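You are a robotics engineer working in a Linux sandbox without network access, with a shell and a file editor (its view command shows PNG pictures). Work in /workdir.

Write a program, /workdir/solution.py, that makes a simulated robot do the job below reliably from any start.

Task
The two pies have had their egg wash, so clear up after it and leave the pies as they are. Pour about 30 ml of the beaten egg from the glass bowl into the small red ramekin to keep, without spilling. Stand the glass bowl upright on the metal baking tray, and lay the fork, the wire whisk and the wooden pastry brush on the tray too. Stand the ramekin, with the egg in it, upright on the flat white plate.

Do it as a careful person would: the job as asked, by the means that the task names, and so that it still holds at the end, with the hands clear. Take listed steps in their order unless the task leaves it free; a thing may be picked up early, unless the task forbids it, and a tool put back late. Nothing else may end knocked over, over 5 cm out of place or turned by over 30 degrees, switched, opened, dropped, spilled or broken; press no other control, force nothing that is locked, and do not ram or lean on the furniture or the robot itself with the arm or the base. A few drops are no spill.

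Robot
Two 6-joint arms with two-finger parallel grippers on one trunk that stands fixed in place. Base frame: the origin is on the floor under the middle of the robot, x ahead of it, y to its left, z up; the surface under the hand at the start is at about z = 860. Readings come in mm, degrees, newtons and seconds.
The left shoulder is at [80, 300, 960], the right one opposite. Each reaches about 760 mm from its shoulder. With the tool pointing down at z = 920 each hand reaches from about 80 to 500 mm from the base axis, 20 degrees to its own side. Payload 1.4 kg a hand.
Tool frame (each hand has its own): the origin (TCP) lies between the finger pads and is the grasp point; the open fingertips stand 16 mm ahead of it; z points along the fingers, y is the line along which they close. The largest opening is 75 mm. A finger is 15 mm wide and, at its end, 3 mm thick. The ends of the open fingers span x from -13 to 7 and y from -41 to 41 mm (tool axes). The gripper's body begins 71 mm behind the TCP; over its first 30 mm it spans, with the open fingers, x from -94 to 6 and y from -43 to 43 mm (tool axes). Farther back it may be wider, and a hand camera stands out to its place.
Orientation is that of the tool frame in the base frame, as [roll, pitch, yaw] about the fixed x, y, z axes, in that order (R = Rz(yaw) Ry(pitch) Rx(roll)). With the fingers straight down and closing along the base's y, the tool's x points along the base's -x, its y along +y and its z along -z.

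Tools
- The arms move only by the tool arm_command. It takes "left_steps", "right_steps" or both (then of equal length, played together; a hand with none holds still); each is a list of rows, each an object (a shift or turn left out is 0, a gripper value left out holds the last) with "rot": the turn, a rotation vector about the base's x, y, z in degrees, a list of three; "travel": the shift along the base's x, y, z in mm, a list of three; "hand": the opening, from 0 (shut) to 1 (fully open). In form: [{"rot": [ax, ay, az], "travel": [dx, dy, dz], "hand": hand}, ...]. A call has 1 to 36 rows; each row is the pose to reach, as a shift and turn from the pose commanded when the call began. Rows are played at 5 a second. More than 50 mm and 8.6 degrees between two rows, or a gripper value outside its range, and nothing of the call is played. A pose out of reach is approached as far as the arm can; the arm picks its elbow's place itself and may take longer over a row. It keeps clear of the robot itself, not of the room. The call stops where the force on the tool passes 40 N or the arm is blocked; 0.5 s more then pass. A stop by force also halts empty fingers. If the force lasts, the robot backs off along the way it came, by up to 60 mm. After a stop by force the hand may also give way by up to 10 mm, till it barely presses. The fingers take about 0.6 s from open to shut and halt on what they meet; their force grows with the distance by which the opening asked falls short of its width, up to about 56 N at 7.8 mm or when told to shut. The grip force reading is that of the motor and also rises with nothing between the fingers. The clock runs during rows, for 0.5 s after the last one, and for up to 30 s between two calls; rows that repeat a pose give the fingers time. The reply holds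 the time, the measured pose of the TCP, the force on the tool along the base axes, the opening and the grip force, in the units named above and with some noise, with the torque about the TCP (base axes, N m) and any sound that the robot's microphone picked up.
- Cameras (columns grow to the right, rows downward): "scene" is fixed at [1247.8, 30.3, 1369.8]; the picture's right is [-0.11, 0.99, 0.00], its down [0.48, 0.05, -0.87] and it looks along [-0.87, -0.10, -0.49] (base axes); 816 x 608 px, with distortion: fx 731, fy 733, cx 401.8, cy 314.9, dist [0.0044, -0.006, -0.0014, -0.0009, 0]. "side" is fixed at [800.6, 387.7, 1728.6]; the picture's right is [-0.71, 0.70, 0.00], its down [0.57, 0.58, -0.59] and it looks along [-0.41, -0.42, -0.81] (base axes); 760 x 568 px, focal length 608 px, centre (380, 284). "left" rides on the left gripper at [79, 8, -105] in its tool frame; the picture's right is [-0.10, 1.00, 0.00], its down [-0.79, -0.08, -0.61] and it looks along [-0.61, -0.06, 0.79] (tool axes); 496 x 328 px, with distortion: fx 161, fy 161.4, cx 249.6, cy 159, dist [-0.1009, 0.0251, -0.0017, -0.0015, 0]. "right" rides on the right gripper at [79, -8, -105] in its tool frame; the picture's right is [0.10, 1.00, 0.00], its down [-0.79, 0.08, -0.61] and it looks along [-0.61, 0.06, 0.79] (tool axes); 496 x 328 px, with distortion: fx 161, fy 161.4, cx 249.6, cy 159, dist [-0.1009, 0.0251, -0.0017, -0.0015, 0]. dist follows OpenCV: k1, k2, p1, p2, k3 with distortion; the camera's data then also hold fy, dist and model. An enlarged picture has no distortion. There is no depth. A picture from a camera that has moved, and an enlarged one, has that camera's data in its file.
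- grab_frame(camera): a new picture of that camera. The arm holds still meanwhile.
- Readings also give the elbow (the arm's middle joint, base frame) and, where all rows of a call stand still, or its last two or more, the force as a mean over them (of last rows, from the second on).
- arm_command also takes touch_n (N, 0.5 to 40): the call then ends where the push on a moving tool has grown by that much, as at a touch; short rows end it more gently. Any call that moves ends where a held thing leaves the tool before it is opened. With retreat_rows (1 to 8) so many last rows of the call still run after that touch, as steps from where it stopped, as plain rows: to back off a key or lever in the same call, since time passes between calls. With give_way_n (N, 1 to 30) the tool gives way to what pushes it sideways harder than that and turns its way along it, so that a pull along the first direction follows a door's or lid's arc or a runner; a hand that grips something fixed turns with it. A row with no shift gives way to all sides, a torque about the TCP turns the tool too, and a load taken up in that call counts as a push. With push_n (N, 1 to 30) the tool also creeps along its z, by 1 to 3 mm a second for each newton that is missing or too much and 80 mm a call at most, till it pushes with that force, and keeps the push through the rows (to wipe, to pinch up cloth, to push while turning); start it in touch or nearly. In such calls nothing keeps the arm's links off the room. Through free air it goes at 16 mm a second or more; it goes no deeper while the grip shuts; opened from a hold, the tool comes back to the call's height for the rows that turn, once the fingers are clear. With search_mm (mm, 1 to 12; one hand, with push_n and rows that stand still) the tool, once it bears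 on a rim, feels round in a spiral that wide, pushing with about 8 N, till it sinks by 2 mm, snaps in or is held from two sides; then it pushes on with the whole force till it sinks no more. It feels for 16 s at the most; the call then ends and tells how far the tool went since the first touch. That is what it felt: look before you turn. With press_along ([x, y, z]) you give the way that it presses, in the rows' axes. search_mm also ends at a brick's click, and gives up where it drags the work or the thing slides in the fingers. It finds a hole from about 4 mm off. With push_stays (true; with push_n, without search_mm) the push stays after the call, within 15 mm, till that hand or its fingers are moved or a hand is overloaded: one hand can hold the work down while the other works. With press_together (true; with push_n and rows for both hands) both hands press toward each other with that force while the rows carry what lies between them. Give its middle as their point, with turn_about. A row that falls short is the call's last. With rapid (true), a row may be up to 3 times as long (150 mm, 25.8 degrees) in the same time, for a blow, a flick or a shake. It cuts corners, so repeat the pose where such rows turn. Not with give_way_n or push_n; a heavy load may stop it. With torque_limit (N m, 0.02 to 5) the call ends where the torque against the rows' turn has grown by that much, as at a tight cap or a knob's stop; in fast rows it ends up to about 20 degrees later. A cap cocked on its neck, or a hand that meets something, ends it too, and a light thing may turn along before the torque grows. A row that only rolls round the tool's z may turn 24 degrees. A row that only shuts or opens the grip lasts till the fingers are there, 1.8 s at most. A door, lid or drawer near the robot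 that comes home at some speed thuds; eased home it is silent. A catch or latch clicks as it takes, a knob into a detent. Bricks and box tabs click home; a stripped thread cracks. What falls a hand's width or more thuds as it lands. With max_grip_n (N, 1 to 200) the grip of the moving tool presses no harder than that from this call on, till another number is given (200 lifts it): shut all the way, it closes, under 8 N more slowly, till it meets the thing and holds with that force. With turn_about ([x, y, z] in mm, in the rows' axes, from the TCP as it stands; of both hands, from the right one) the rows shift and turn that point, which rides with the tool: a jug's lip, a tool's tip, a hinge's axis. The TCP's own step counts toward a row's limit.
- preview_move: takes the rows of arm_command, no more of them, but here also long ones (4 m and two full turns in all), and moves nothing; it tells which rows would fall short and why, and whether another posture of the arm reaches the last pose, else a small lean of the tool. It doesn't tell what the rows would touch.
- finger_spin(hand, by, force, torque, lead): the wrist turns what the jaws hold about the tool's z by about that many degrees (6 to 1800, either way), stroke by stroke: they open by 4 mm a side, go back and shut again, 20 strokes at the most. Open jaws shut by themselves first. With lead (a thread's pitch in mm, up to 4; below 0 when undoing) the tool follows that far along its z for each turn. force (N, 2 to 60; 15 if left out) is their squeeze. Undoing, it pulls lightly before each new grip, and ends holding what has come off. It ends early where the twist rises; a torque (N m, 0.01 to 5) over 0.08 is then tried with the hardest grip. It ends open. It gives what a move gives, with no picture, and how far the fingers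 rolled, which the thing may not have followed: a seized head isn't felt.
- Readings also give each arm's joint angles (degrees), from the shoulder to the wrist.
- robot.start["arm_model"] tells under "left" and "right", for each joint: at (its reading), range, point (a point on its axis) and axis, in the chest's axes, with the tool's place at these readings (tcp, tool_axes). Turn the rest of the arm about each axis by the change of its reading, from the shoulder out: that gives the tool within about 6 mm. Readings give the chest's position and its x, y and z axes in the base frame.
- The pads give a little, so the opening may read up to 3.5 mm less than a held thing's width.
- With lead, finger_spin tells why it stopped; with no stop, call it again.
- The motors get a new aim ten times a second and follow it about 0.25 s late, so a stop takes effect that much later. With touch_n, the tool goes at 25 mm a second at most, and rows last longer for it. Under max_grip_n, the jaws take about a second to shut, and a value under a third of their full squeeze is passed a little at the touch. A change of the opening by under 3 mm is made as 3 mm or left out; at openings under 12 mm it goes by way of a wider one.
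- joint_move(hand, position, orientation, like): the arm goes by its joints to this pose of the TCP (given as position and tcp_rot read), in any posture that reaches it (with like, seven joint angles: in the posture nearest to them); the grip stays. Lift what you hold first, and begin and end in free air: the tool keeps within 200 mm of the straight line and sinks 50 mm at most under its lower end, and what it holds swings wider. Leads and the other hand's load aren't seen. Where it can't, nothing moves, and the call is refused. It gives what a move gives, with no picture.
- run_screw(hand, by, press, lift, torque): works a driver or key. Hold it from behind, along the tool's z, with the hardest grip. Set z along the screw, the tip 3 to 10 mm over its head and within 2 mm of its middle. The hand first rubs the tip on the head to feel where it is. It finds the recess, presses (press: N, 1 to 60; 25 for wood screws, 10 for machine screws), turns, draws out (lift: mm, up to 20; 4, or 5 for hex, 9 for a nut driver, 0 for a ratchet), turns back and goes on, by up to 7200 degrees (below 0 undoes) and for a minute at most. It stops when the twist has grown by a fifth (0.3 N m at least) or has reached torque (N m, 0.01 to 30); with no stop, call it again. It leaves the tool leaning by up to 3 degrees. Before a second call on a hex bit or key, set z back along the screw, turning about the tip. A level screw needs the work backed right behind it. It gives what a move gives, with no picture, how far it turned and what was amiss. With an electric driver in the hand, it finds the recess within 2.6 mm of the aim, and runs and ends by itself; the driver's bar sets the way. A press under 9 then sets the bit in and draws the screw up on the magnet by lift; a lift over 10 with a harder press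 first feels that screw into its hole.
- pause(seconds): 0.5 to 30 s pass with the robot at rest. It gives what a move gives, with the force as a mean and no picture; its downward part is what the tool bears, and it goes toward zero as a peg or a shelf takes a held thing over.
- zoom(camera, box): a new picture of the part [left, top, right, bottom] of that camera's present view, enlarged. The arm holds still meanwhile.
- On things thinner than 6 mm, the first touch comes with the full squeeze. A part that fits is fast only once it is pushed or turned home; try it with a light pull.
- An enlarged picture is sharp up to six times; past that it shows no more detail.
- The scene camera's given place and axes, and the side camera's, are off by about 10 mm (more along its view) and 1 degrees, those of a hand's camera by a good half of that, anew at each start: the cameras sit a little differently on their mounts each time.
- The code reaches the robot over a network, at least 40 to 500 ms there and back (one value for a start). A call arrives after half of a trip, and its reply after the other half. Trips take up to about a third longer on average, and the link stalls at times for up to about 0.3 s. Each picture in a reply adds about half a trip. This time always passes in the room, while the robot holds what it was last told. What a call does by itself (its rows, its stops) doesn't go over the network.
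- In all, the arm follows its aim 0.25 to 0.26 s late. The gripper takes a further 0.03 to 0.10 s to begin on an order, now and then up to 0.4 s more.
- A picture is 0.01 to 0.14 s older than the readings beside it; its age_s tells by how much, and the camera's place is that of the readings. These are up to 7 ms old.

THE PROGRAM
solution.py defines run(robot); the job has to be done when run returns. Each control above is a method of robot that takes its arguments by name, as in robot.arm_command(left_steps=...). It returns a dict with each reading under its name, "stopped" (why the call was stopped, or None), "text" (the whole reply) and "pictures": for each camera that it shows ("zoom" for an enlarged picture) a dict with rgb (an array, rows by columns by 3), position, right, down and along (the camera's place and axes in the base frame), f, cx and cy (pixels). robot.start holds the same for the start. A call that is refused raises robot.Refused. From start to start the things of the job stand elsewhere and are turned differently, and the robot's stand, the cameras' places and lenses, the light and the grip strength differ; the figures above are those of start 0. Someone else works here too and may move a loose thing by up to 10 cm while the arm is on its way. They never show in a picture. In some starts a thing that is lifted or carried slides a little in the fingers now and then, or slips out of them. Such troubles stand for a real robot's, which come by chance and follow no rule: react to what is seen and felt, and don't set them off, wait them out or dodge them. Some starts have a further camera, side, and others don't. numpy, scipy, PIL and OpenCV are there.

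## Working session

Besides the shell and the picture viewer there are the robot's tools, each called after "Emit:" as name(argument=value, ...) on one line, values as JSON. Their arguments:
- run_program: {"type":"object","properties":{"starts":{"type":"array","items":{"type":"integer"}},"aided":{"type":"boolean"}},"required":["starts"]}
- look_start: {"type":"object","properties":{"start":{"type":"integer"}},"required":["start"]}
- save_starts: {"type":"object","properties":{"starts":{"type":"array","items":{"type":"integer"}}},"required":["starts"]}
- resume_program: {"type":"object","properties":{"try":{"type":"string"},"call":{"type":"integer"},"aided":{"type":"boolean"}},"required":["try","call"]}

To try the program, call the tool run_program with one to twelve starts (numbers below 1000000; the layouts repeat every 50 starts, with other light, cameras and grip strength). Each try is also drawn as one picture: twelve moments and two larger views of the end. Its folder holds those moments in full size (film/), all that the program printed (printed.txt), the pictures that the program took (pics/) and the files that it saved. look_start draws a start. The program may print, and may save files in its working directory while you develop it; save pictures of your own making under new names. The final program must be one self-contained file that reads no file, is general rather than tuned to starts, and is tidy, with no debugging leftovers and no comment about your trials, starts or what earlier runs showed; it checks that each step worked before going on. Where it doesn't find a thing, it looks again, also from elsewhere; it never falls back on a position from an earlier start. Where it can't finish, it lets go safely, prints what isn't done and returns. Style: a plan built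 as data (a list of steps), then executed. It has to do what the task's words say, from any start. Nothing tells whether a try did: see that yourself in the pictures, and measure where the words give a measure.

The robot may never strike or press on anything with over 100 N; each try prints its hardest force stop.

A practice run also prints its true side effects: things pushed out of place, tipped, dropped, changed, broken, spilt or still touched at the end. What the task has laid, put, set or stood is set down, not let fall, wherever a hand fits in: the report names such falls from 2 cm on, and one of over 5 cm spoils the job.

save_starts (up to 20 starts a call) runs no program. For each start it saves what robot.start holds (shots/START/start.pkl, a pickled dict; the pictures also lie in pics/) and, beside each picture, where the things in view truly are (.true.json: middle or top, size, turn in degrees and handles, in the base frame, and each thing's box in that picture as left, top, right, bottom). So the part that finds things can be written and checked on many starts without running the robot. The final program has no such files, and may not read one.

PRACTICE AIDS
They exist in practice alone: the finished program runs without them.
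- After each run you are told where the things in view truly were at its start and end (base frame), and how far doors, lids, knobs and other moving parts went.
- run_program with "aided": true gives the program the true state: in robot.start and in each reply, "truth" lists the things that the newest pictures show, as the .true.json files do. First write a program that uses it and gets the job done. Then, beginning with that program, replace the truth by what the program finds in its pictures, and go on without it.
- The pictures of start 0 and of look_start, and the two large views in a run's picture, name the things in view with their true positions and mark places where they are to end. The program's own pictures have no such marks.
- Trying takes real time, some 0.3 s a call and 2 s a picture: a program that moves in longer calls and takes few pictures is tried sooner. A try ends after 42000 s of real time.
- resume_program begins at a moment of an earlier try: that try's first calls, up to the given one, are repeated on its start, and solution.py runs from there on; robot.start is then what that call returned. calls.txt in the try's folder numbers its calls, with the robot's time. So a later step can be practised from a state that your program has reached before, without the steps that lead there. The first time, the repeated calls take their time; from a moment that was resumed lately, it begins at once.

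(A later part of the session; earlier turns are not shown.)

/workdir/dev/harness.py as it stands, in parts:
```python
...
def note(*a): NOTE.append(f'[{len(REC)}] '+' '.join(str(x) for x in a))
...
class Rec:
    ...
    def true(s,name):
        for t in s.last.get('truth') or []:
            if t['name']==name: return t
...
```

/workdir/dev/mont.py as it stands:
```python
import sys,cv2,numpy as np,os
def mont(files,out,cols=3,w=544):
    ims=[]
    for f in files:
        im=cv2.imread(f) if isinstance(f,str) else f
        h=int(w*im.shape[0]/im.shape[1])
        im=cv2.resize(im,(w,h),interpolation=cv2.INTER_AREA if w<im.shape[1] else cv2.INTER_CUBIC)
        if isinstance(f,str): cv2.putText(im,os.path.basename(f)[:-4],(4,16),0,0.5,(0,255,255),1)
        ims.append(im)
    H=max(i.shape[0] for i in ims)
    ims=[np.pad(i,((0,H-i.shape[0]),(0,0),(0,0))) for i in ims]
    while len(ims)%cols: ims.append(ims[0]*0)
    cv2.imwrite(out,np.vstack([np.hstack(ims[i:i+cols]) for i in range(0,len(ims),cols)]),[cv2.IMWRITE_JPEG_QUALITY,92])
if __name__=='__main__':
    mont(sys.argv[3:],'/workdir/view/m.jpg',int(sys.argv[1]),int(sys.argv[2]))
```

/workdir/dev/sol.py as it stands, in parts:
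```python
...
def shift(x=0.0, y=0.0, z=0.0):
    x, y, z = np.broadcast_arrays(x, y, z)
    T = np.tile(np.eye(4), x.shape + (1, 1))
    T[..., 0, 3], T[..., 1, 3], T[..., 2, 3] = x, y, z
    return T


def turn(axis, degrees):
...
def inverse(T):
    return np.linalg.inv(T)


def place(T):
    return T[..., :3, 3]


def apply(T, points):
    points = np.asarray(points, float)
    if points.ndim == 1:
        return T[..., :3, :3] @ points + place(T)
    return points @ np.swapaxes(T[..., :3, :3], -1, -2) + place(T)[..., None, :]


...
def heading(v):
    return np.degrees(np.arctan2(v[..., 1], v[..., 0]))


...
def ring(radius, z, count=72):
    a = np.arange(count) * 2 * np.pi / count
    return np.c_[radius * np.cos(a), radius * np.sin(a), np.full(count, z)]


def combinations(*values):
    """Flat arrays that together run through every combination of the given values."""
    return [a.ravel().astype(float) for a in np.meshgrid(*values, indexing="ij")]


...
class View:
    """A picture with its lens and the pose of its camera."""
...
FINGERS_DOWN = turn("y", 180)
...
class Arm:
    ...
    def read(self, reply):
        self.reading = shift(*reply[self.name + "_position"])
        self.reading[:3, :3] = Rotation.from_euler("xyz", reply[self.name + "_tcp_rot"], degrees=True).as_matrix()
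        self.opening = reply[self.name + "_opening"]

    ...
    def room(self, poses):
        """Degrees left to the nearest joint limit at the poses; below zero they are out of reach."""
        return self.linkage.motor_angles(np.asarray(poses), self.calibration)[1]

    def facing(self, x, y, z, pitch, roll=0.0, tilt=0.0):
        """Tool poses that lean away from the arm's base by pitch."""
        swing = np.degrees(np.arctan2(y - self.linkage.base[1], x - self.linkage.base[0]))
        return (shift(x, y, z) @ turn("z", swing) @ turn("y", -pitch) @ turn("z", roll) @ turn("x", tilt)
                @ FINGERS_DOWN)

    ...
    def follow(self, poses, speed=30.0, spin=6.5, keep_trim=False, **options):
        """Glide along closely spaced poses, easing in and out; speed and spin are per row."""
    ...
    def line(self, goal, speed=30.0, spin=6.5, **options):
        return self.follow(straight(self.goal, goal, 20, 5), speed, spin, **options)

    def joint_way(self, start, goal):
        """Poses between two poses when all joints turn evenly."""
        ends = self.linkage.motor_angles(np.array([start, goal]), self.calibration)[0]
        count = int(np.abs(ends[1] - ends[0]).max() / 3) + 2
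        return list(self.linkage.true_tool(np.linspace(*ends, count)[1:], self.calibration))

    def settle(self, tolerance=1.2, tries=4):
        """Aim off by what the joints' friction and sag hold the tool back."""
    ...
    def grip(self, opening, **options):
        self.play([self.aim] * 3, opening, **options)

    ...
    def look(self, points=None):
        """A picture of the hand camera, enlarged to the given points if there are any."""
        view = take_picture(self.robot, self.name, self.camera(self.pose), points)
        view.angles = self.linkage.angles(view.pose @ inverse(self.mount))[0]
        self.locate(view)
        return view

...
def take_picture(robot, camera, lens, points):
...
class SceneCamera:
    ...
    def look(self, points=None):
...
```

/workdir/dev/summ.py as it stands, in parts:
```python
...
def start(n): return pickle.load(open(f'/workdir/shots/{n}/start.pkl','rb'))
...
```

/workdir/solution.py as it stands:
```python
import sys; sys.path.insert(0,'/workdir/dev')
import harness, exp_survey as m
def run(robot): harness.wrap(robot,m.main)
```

View /workdir/view/m.jpg

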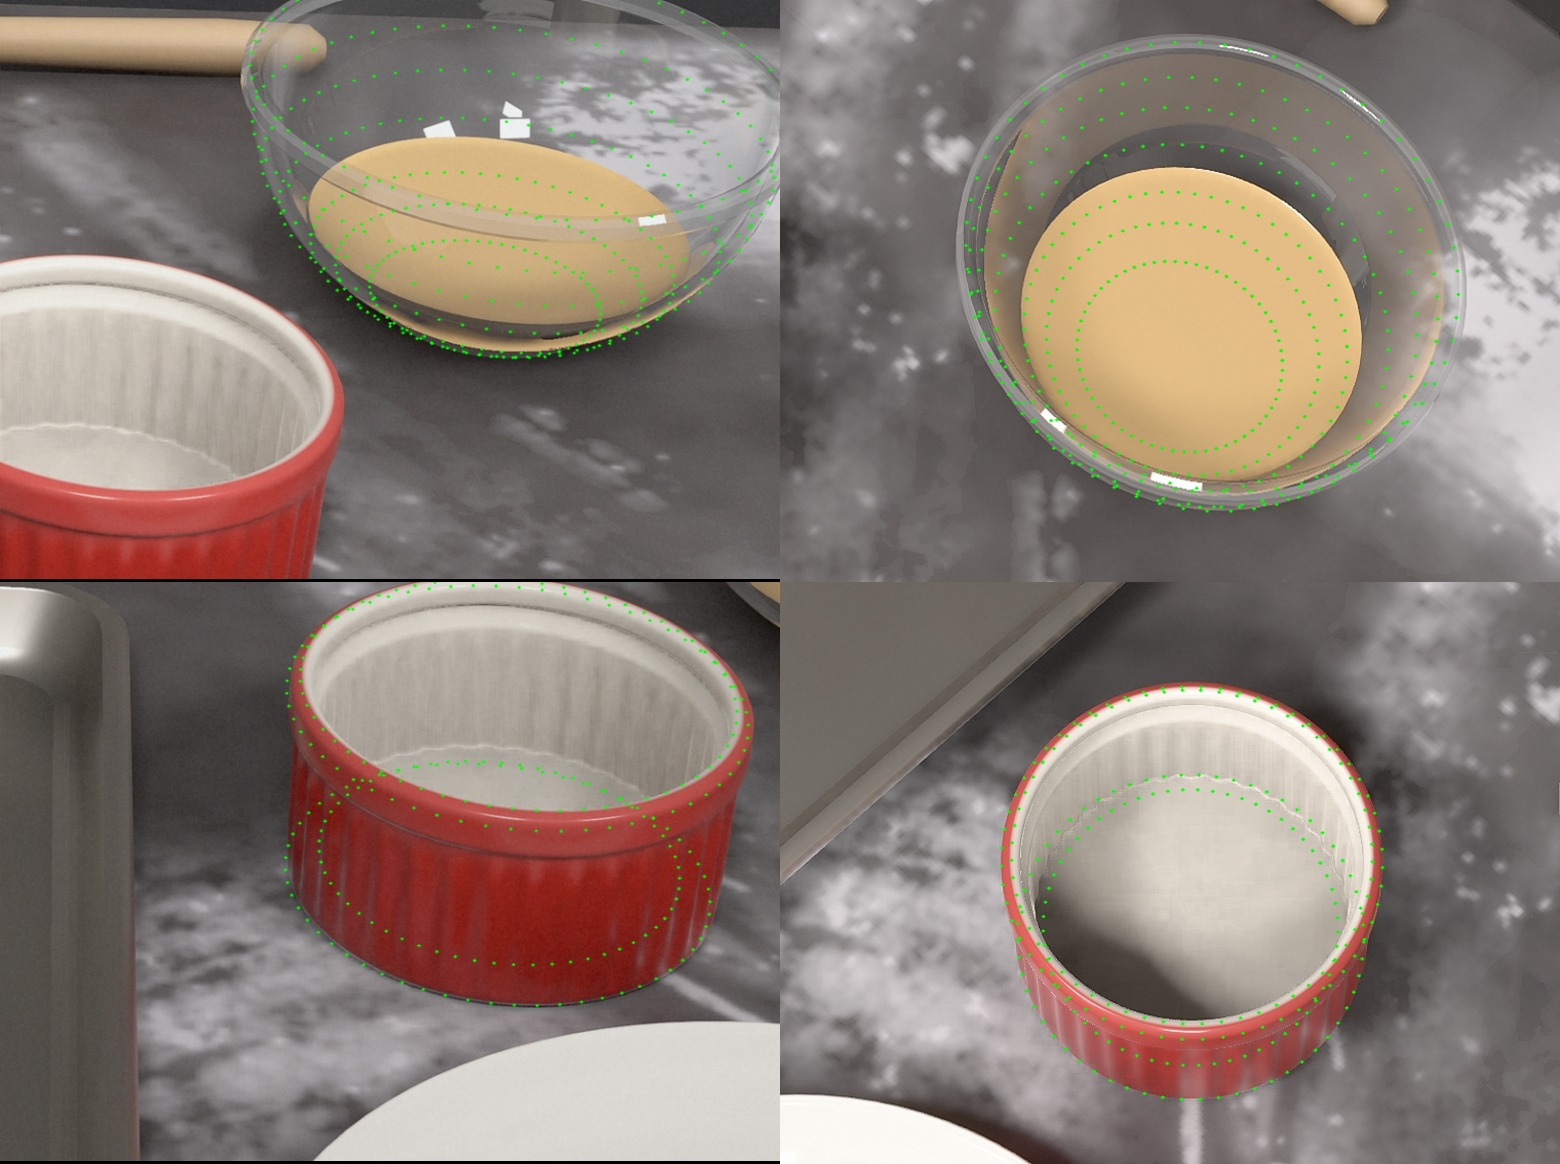

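```bash
cd /workdir/dev; cat > exp_pour.py <<'E'
from sol import *; from harness import *
def setup(robot,n=0):
    A,hv,sc,sv,W=pickle.load(open(f'/workdir/runs/007_start{n}/cal.pkl','rb'))
    for a in A:
        a.robot=robot;a.read(robot.start);a.aim=a.reading;a.trim=np.zeros(6)
    sc.robot=robot
    side=View(pickle.load(open(f'/workdir/shots/{n}/start.pkl','rb'))['pictures']['side'])
    return A,sc,side,inverse(W)
def box(c,r): return np.array(combinations(*[[-r,r]]*3)).T*[1,1,.5]+c
def pinch(r,H,ln,pitch,depth,ahead): return shift(0,r,H)@turn('x',-ln)@shift(ahead,0,-depth)@turn('y',-pitch)@FINGERS_DOWN@shift(-2,0,-16)
BP=np.vstack([ring(r,z,36) for r,z in ((25,0),(32,5),(38,10),(46,20),(51,30),(54,40),(57,54))])
def main(robot):
    (L,R),sc,side,Wi=setup(robot)
    def st(tag):
        b=robot.true('glass bowl');r=robot.true('ramekin')
        note(tag,robot.last.get('clock'),place(L.pose),L.opening,b and {k:v for k,v in b.items() if k not in('name','size')},r and {k:v for k,v in r.items() if k not in('name','size','foot_top_z')})
    bowl=apply(Wi,robot.true('glass bowl')['centre']);ram=apply(Wi,robot.true('ramekin')['centre'])
    for a in (L,R): a.line(shift(z=90)@a.pose,speed=15)
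    R.follow(R.joint_way(R.goal,R.facing(470,-40,1000,25,35)))
    G=pinch(55,55,12,40,22,8)
    yaw=heading(bowl-L.linkage.base)
    T=shift(*bowl[:2],860)@turn('z',yaw)@G
    L.follow(L.joint_way(L.goal,shift(z=70)@T),opening=32);L.settle();L.look()
    L.line(T,speed=10);L.settle();st('down');L.look()
    L.grip(0);st('shut');L.look();sc.look(box(bowl,70))
    L.line(shift(z=62)@T,speed=8);L.settle();L.look();sc.look(box(bowl+[0,0,60],70));st('up')
    d=heading(ram-L.linkage.base)-90+10
    def at(t):
        V=turn('z',d)@turn('y',t)@shift(-57,0,-55)@turn('z',90)
        return shift(*ram[:2],906+10-apply(V,BP)[:,2].min())@turn('z',d)@shift(-8)@turn('z',-d)@V
    for t in (0,20,30,36,40,43,46,48,50,52,54):
        L.line(at(t)@G,speed=15,spin=2);L.settle();robot.pause(seconds=1)
        sc.look(box(ram+[0,25,45],65));R.look(box(ram+[0,15,35],55));take_picture(robot,'side',side,box(ram+[0,20,30],60));st(f'tilt {t} {L.room(at(t)@G):.0f}')
    L.look()
    for t in (35,15,0): L.line(at(t)@G,speed=15,spin=4)
    L.line(shift(z=62)@T,speed=15);L.line(T,speed=8);L.settle();st('back');L.grip(32);L.line(shift(z=70)@T,speed=10)
    L.follow(L.joint_way(L.goal,L.facing(190,380,1060,30)))
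    sc.look(box(ram,50));R.look(box(ram,45));take_picture(robot,'side',side,box(ram,50));take_picture(robot,'side',side,box(bowl,60));st('end')
E
sed -i 's/exp_survey/exp_pour/' ../solution.py
```

```text
(no output)
```

Emit:
run_program(starts=[0], aided=true)

```text
start 0: the program ran to its end; ended at 144 s after 132 calls; force stops 0; side effects: none; picture: runs/008_start0/film.png
truly, at the start (base frame, mm): glass bowl middle [421.0, 217.0, 887.0], turned 90.0 degrees; ramekin middle [530.0, 120.0, 883.0], turned 90.0 degrees; baking sheet top [580.0, -150.0, 864.0], turned 90.0 degrees; fork middle [320.0, -127.0, 866.0], turned 83.0 degrees; whisk middle [390.0, -150.0, 887.0], turned 90.0 degrees; pastry brush middle [321.0, 101.0, 869.0], turned -87.0 degrees; side plate middle [700.0, 160.0, 870.0], turned 90.0 degrees; flour bag middle [577.0, -421.0, 946.0], turned 134.0 degrees; rolling pin middle [609.0, 330.0, 881.0], turned -15.0 degrees; baking tray middle [580.0, -150.0, 869.0], turned 90.0 degrees; dough ball middle [538.0, -533.0, 884.0]; pastry trimmings middle [662.0, -506.0, 876.0]
truly, at the end (base frame, mm): glass bowl middle [427.0, 219.0, 887.0], turned 93.0 degrees; ramekin middle [530.0, 120.0, 883.0], turned 90.0 degrees; baking sheet top [580.0, -150.0, 864.0], turned 90.0 degrees; fork middle [320.0, -127.0, 866.0], turned 83.0 degrees; whisk middle [390.0, -150.0, 887.0], turned 90.0 degrees; pastry brush middle [321.0, 101.0, 869.0], turned -87.0 degrees; side plate middle [700.0, 160.0, 870.0], turned 90.0 degrees; baking tray middle [580.0, -150.0, 869.0], turned 90.0 degrees; meat pie middle [820.0, -70.0, 881.0], turned 90.0 degrees; flour bag middle [577.0, -421.0, 946.0], turned 134.0 degrees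; rolling pin middle [609.0, 330.0, 881.0], turned -15.0 degrees; meat pie middle [820.0, -270.0, 881.0], turned 90.0 degrees
```

```bash
cd /workdir/runs/008_start0; cat notes.txt | sed "s/'//g"; ls pics | grep png | tr '\n' ' '
```

```text
[8] down 17.0 [427.3 276.5 906.6] 31.6 {centre: [421.0, 217.0, 887.0], yaw: 90.0, tilt: 0, foot_top_z: [860.0, 915.0]} {centre: [530.0, 120.0, 883.0], yaw: 90.0, tilt: 0}
[10] shut 18.7 [428.  274.6 907.9] 3.8 {centre: [425.0, 216.0, 888.0], yaw: 93.0, tilt: 1, foot_top_z: [859.0, 916.0]} {centre: [530.0, 120.0, 883.0], yaw: 90.0, tilt: 0}
[18] up None [427.4 277.2 968.9] 3.8 {centre: [425.0, 220.0, 946.0], yaw: 93.0, tilt: 3, foot_top_z: [916.0, 976.0]} {centre: [530.0, 120.0, 883.0], yaw: 90.0, tilt: 0}
[27] tilt 0 33 None [547.1 243.3 962.3] 3.8 {centre: [546.0, 187.0, 940.0], yaw: 95.0, tilt: 3, foot_top_z: [910.0, 970.0]} {centre: [530.0, 120.0, 883.0], yaw: 90.0, tilt: 0}
[36] tilt 20 31 None [545.9 240.4 985. ] 3.8 {centre: [546.0, 193.0, 946.0], yaw: 96.0, tilt: 22, foot_top_z: [895.0, 997.0]} {centre: [530.0, 120.0, 883.0], yaw: 90.0, tilt: 0}
[45] tilt 30 31 None [545.1 233.2 995.6] 3.8 {centre: [546.0, 192.0, 950.0], yaw: 97.0, tilt: 32, foot_top_z: [890.0, 1010.0]} {centre: [530.0, 120.0, 883.0], yaw: 90.0, tilt: 0}
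[54] tilt 36 31 None [544.1 228.  998.3] 3.8 {centre: [546.0, 192.0, 950.0], yaw: 99.0, tilt: 38, foot_top_z: [885.0, 1015.0]} {centre: [530.0, 120.0, 883.0], yaw: 90.0, tilt: 0}
[63] tilt 40 31 None [ 543.3  223.6 1002.2] 3.8 {centre: [546.0, 191.0, 952.0], yaw: 99.0, tilt: 42, foot_top_z: [885.0, 1019.0]} {centre: [530.0, 120.0, 883.0], yaw: 90.0, tilt: 0}
[72] tilt 43 31 None [ 542.3  220.2 1005.4] 3.8 {centre: [546.0, 190.0, 954.0], yaw: 100.0, tilt: 45, foot_top_z: [885.0, 1022.0]} {centre: [530.0, 120.0, 883.0], yaw: 90.0, tilt: 0}
[81] tilt 46 30 None [ 540.7  216.8 1005.4] 3.8 {centre: [545.0, 190.0, 953.0], yaw: 101.0, tilt: 49, foot_top_z: [883.0, 1023.0]} {centre: [530.0, 120.0, 883.0], yaw: 90.0, tilt: 0}
[90] tilt 48 30 None [ 541.9  213.9 1007.5] 3.8 {centre: [546.0, 188.0, 955.0], yaw: 102.0, tilt: 50, foot_top_z: [884.0, 1025.0]} {centre: [530.0, 120.0, 883.0], yaw: 90.0, tilt: 0}
[98] tilt 50 30 None [ 540.   211.8 1008.9] 3.8 {centre: [544.0, 188.0, 955.0], yaw: 103.0, tilt: 52, foot_top_z: [884.0, 1027.0]} {centre: [530.0, 120.0, 883.0], yaw: 90.0, tilt: 0}
[107] tilt 52 30 None [ 539.1  208.8 1008.6] 3.8 {centre: [544.0, 187.0, 955.0], yaw: 104.0, tilt: 54, foot_top_z: [882.0, 1027.0]} {centre: [530.0, 120.0, 883.0], yaw: 90.0, tilt: 0}
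[115] tilt 54 30 None [ 539.4  206.4 1011. ] 3.8 {centre: [545.0, 187.0, 956.0], yaw: 105.0, tilt: 56, foot_top_z: [883.0, 1029.0]} {centre: [530.0, 120.0, 883.0], yaw: 90.0, tilt: 0}
[125] back 135.5 [428.8 276.1 908.2] 3.8 {centre: [426.0, 218.0, 888.0], yaw: 93.0, tilt: 1, foot_top_z: [859.0, 917.0]} {centre: [530.0, 120.0, 883.0], yaw: 90.0, tilt: 0}
[132] end None [ 192.   380.5 1058.5] 31.6 {centre: [427.0, 219.0, 887.0], yaw: 93.0, tilt: 0, foot_top_z: [860.0, 915.0]} {centre: [530.0, 120.0, 883.0], yaw: 90.0, tilt: 0}
000_left.png 000_right.png 000_scene.png 000_side.png 008_left.png 012_left.png 014_left.png 015_zoom.png 021_left.png 022_zoom.png 031_zoom.png 032_zoom.png 033_zoom.png 042_zoom.png 043_zoom.png 044_zoom.png 052_zoom.png 053_zoom.png 054_zoom.png 063_zoom.png 064_zoom.png 065_zoom.png 073_zoom.png 074_zoom.png 075_zoom.png 084_zoom.png 085_zoom.png 086_zoom.png 094_zoom.png 095_zoom.png 096_zoom.png 104_zoom.png 106_zoom.png 107_zoom.png 114_zoom.png 115_zoom.png 116_zoom.png 124_zoom.png 125_zoom.png 126_zoom.png 133_zoom.png 134_zoom.png 135_zoom.png 136_left.png 152_zoom.png 153_zoom.png 154_zoom.png 155_zoom.png 
```

```bash
cd /workdir/runs/008_start0/pics; python3 /workdir/dev/mont.py 3 500 012_left.png 021_left.png 022_zoom.png  063_zoom.png 064_zoom.png 065_zoom.png 084_zoom.png 085_zoom.png 086_zoom.png 133_zoom.png 134_zoom.png 135_zoom.png 152_zoom.png 153_zoom.png 155_zoom.png
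```

```text
(no output)
```

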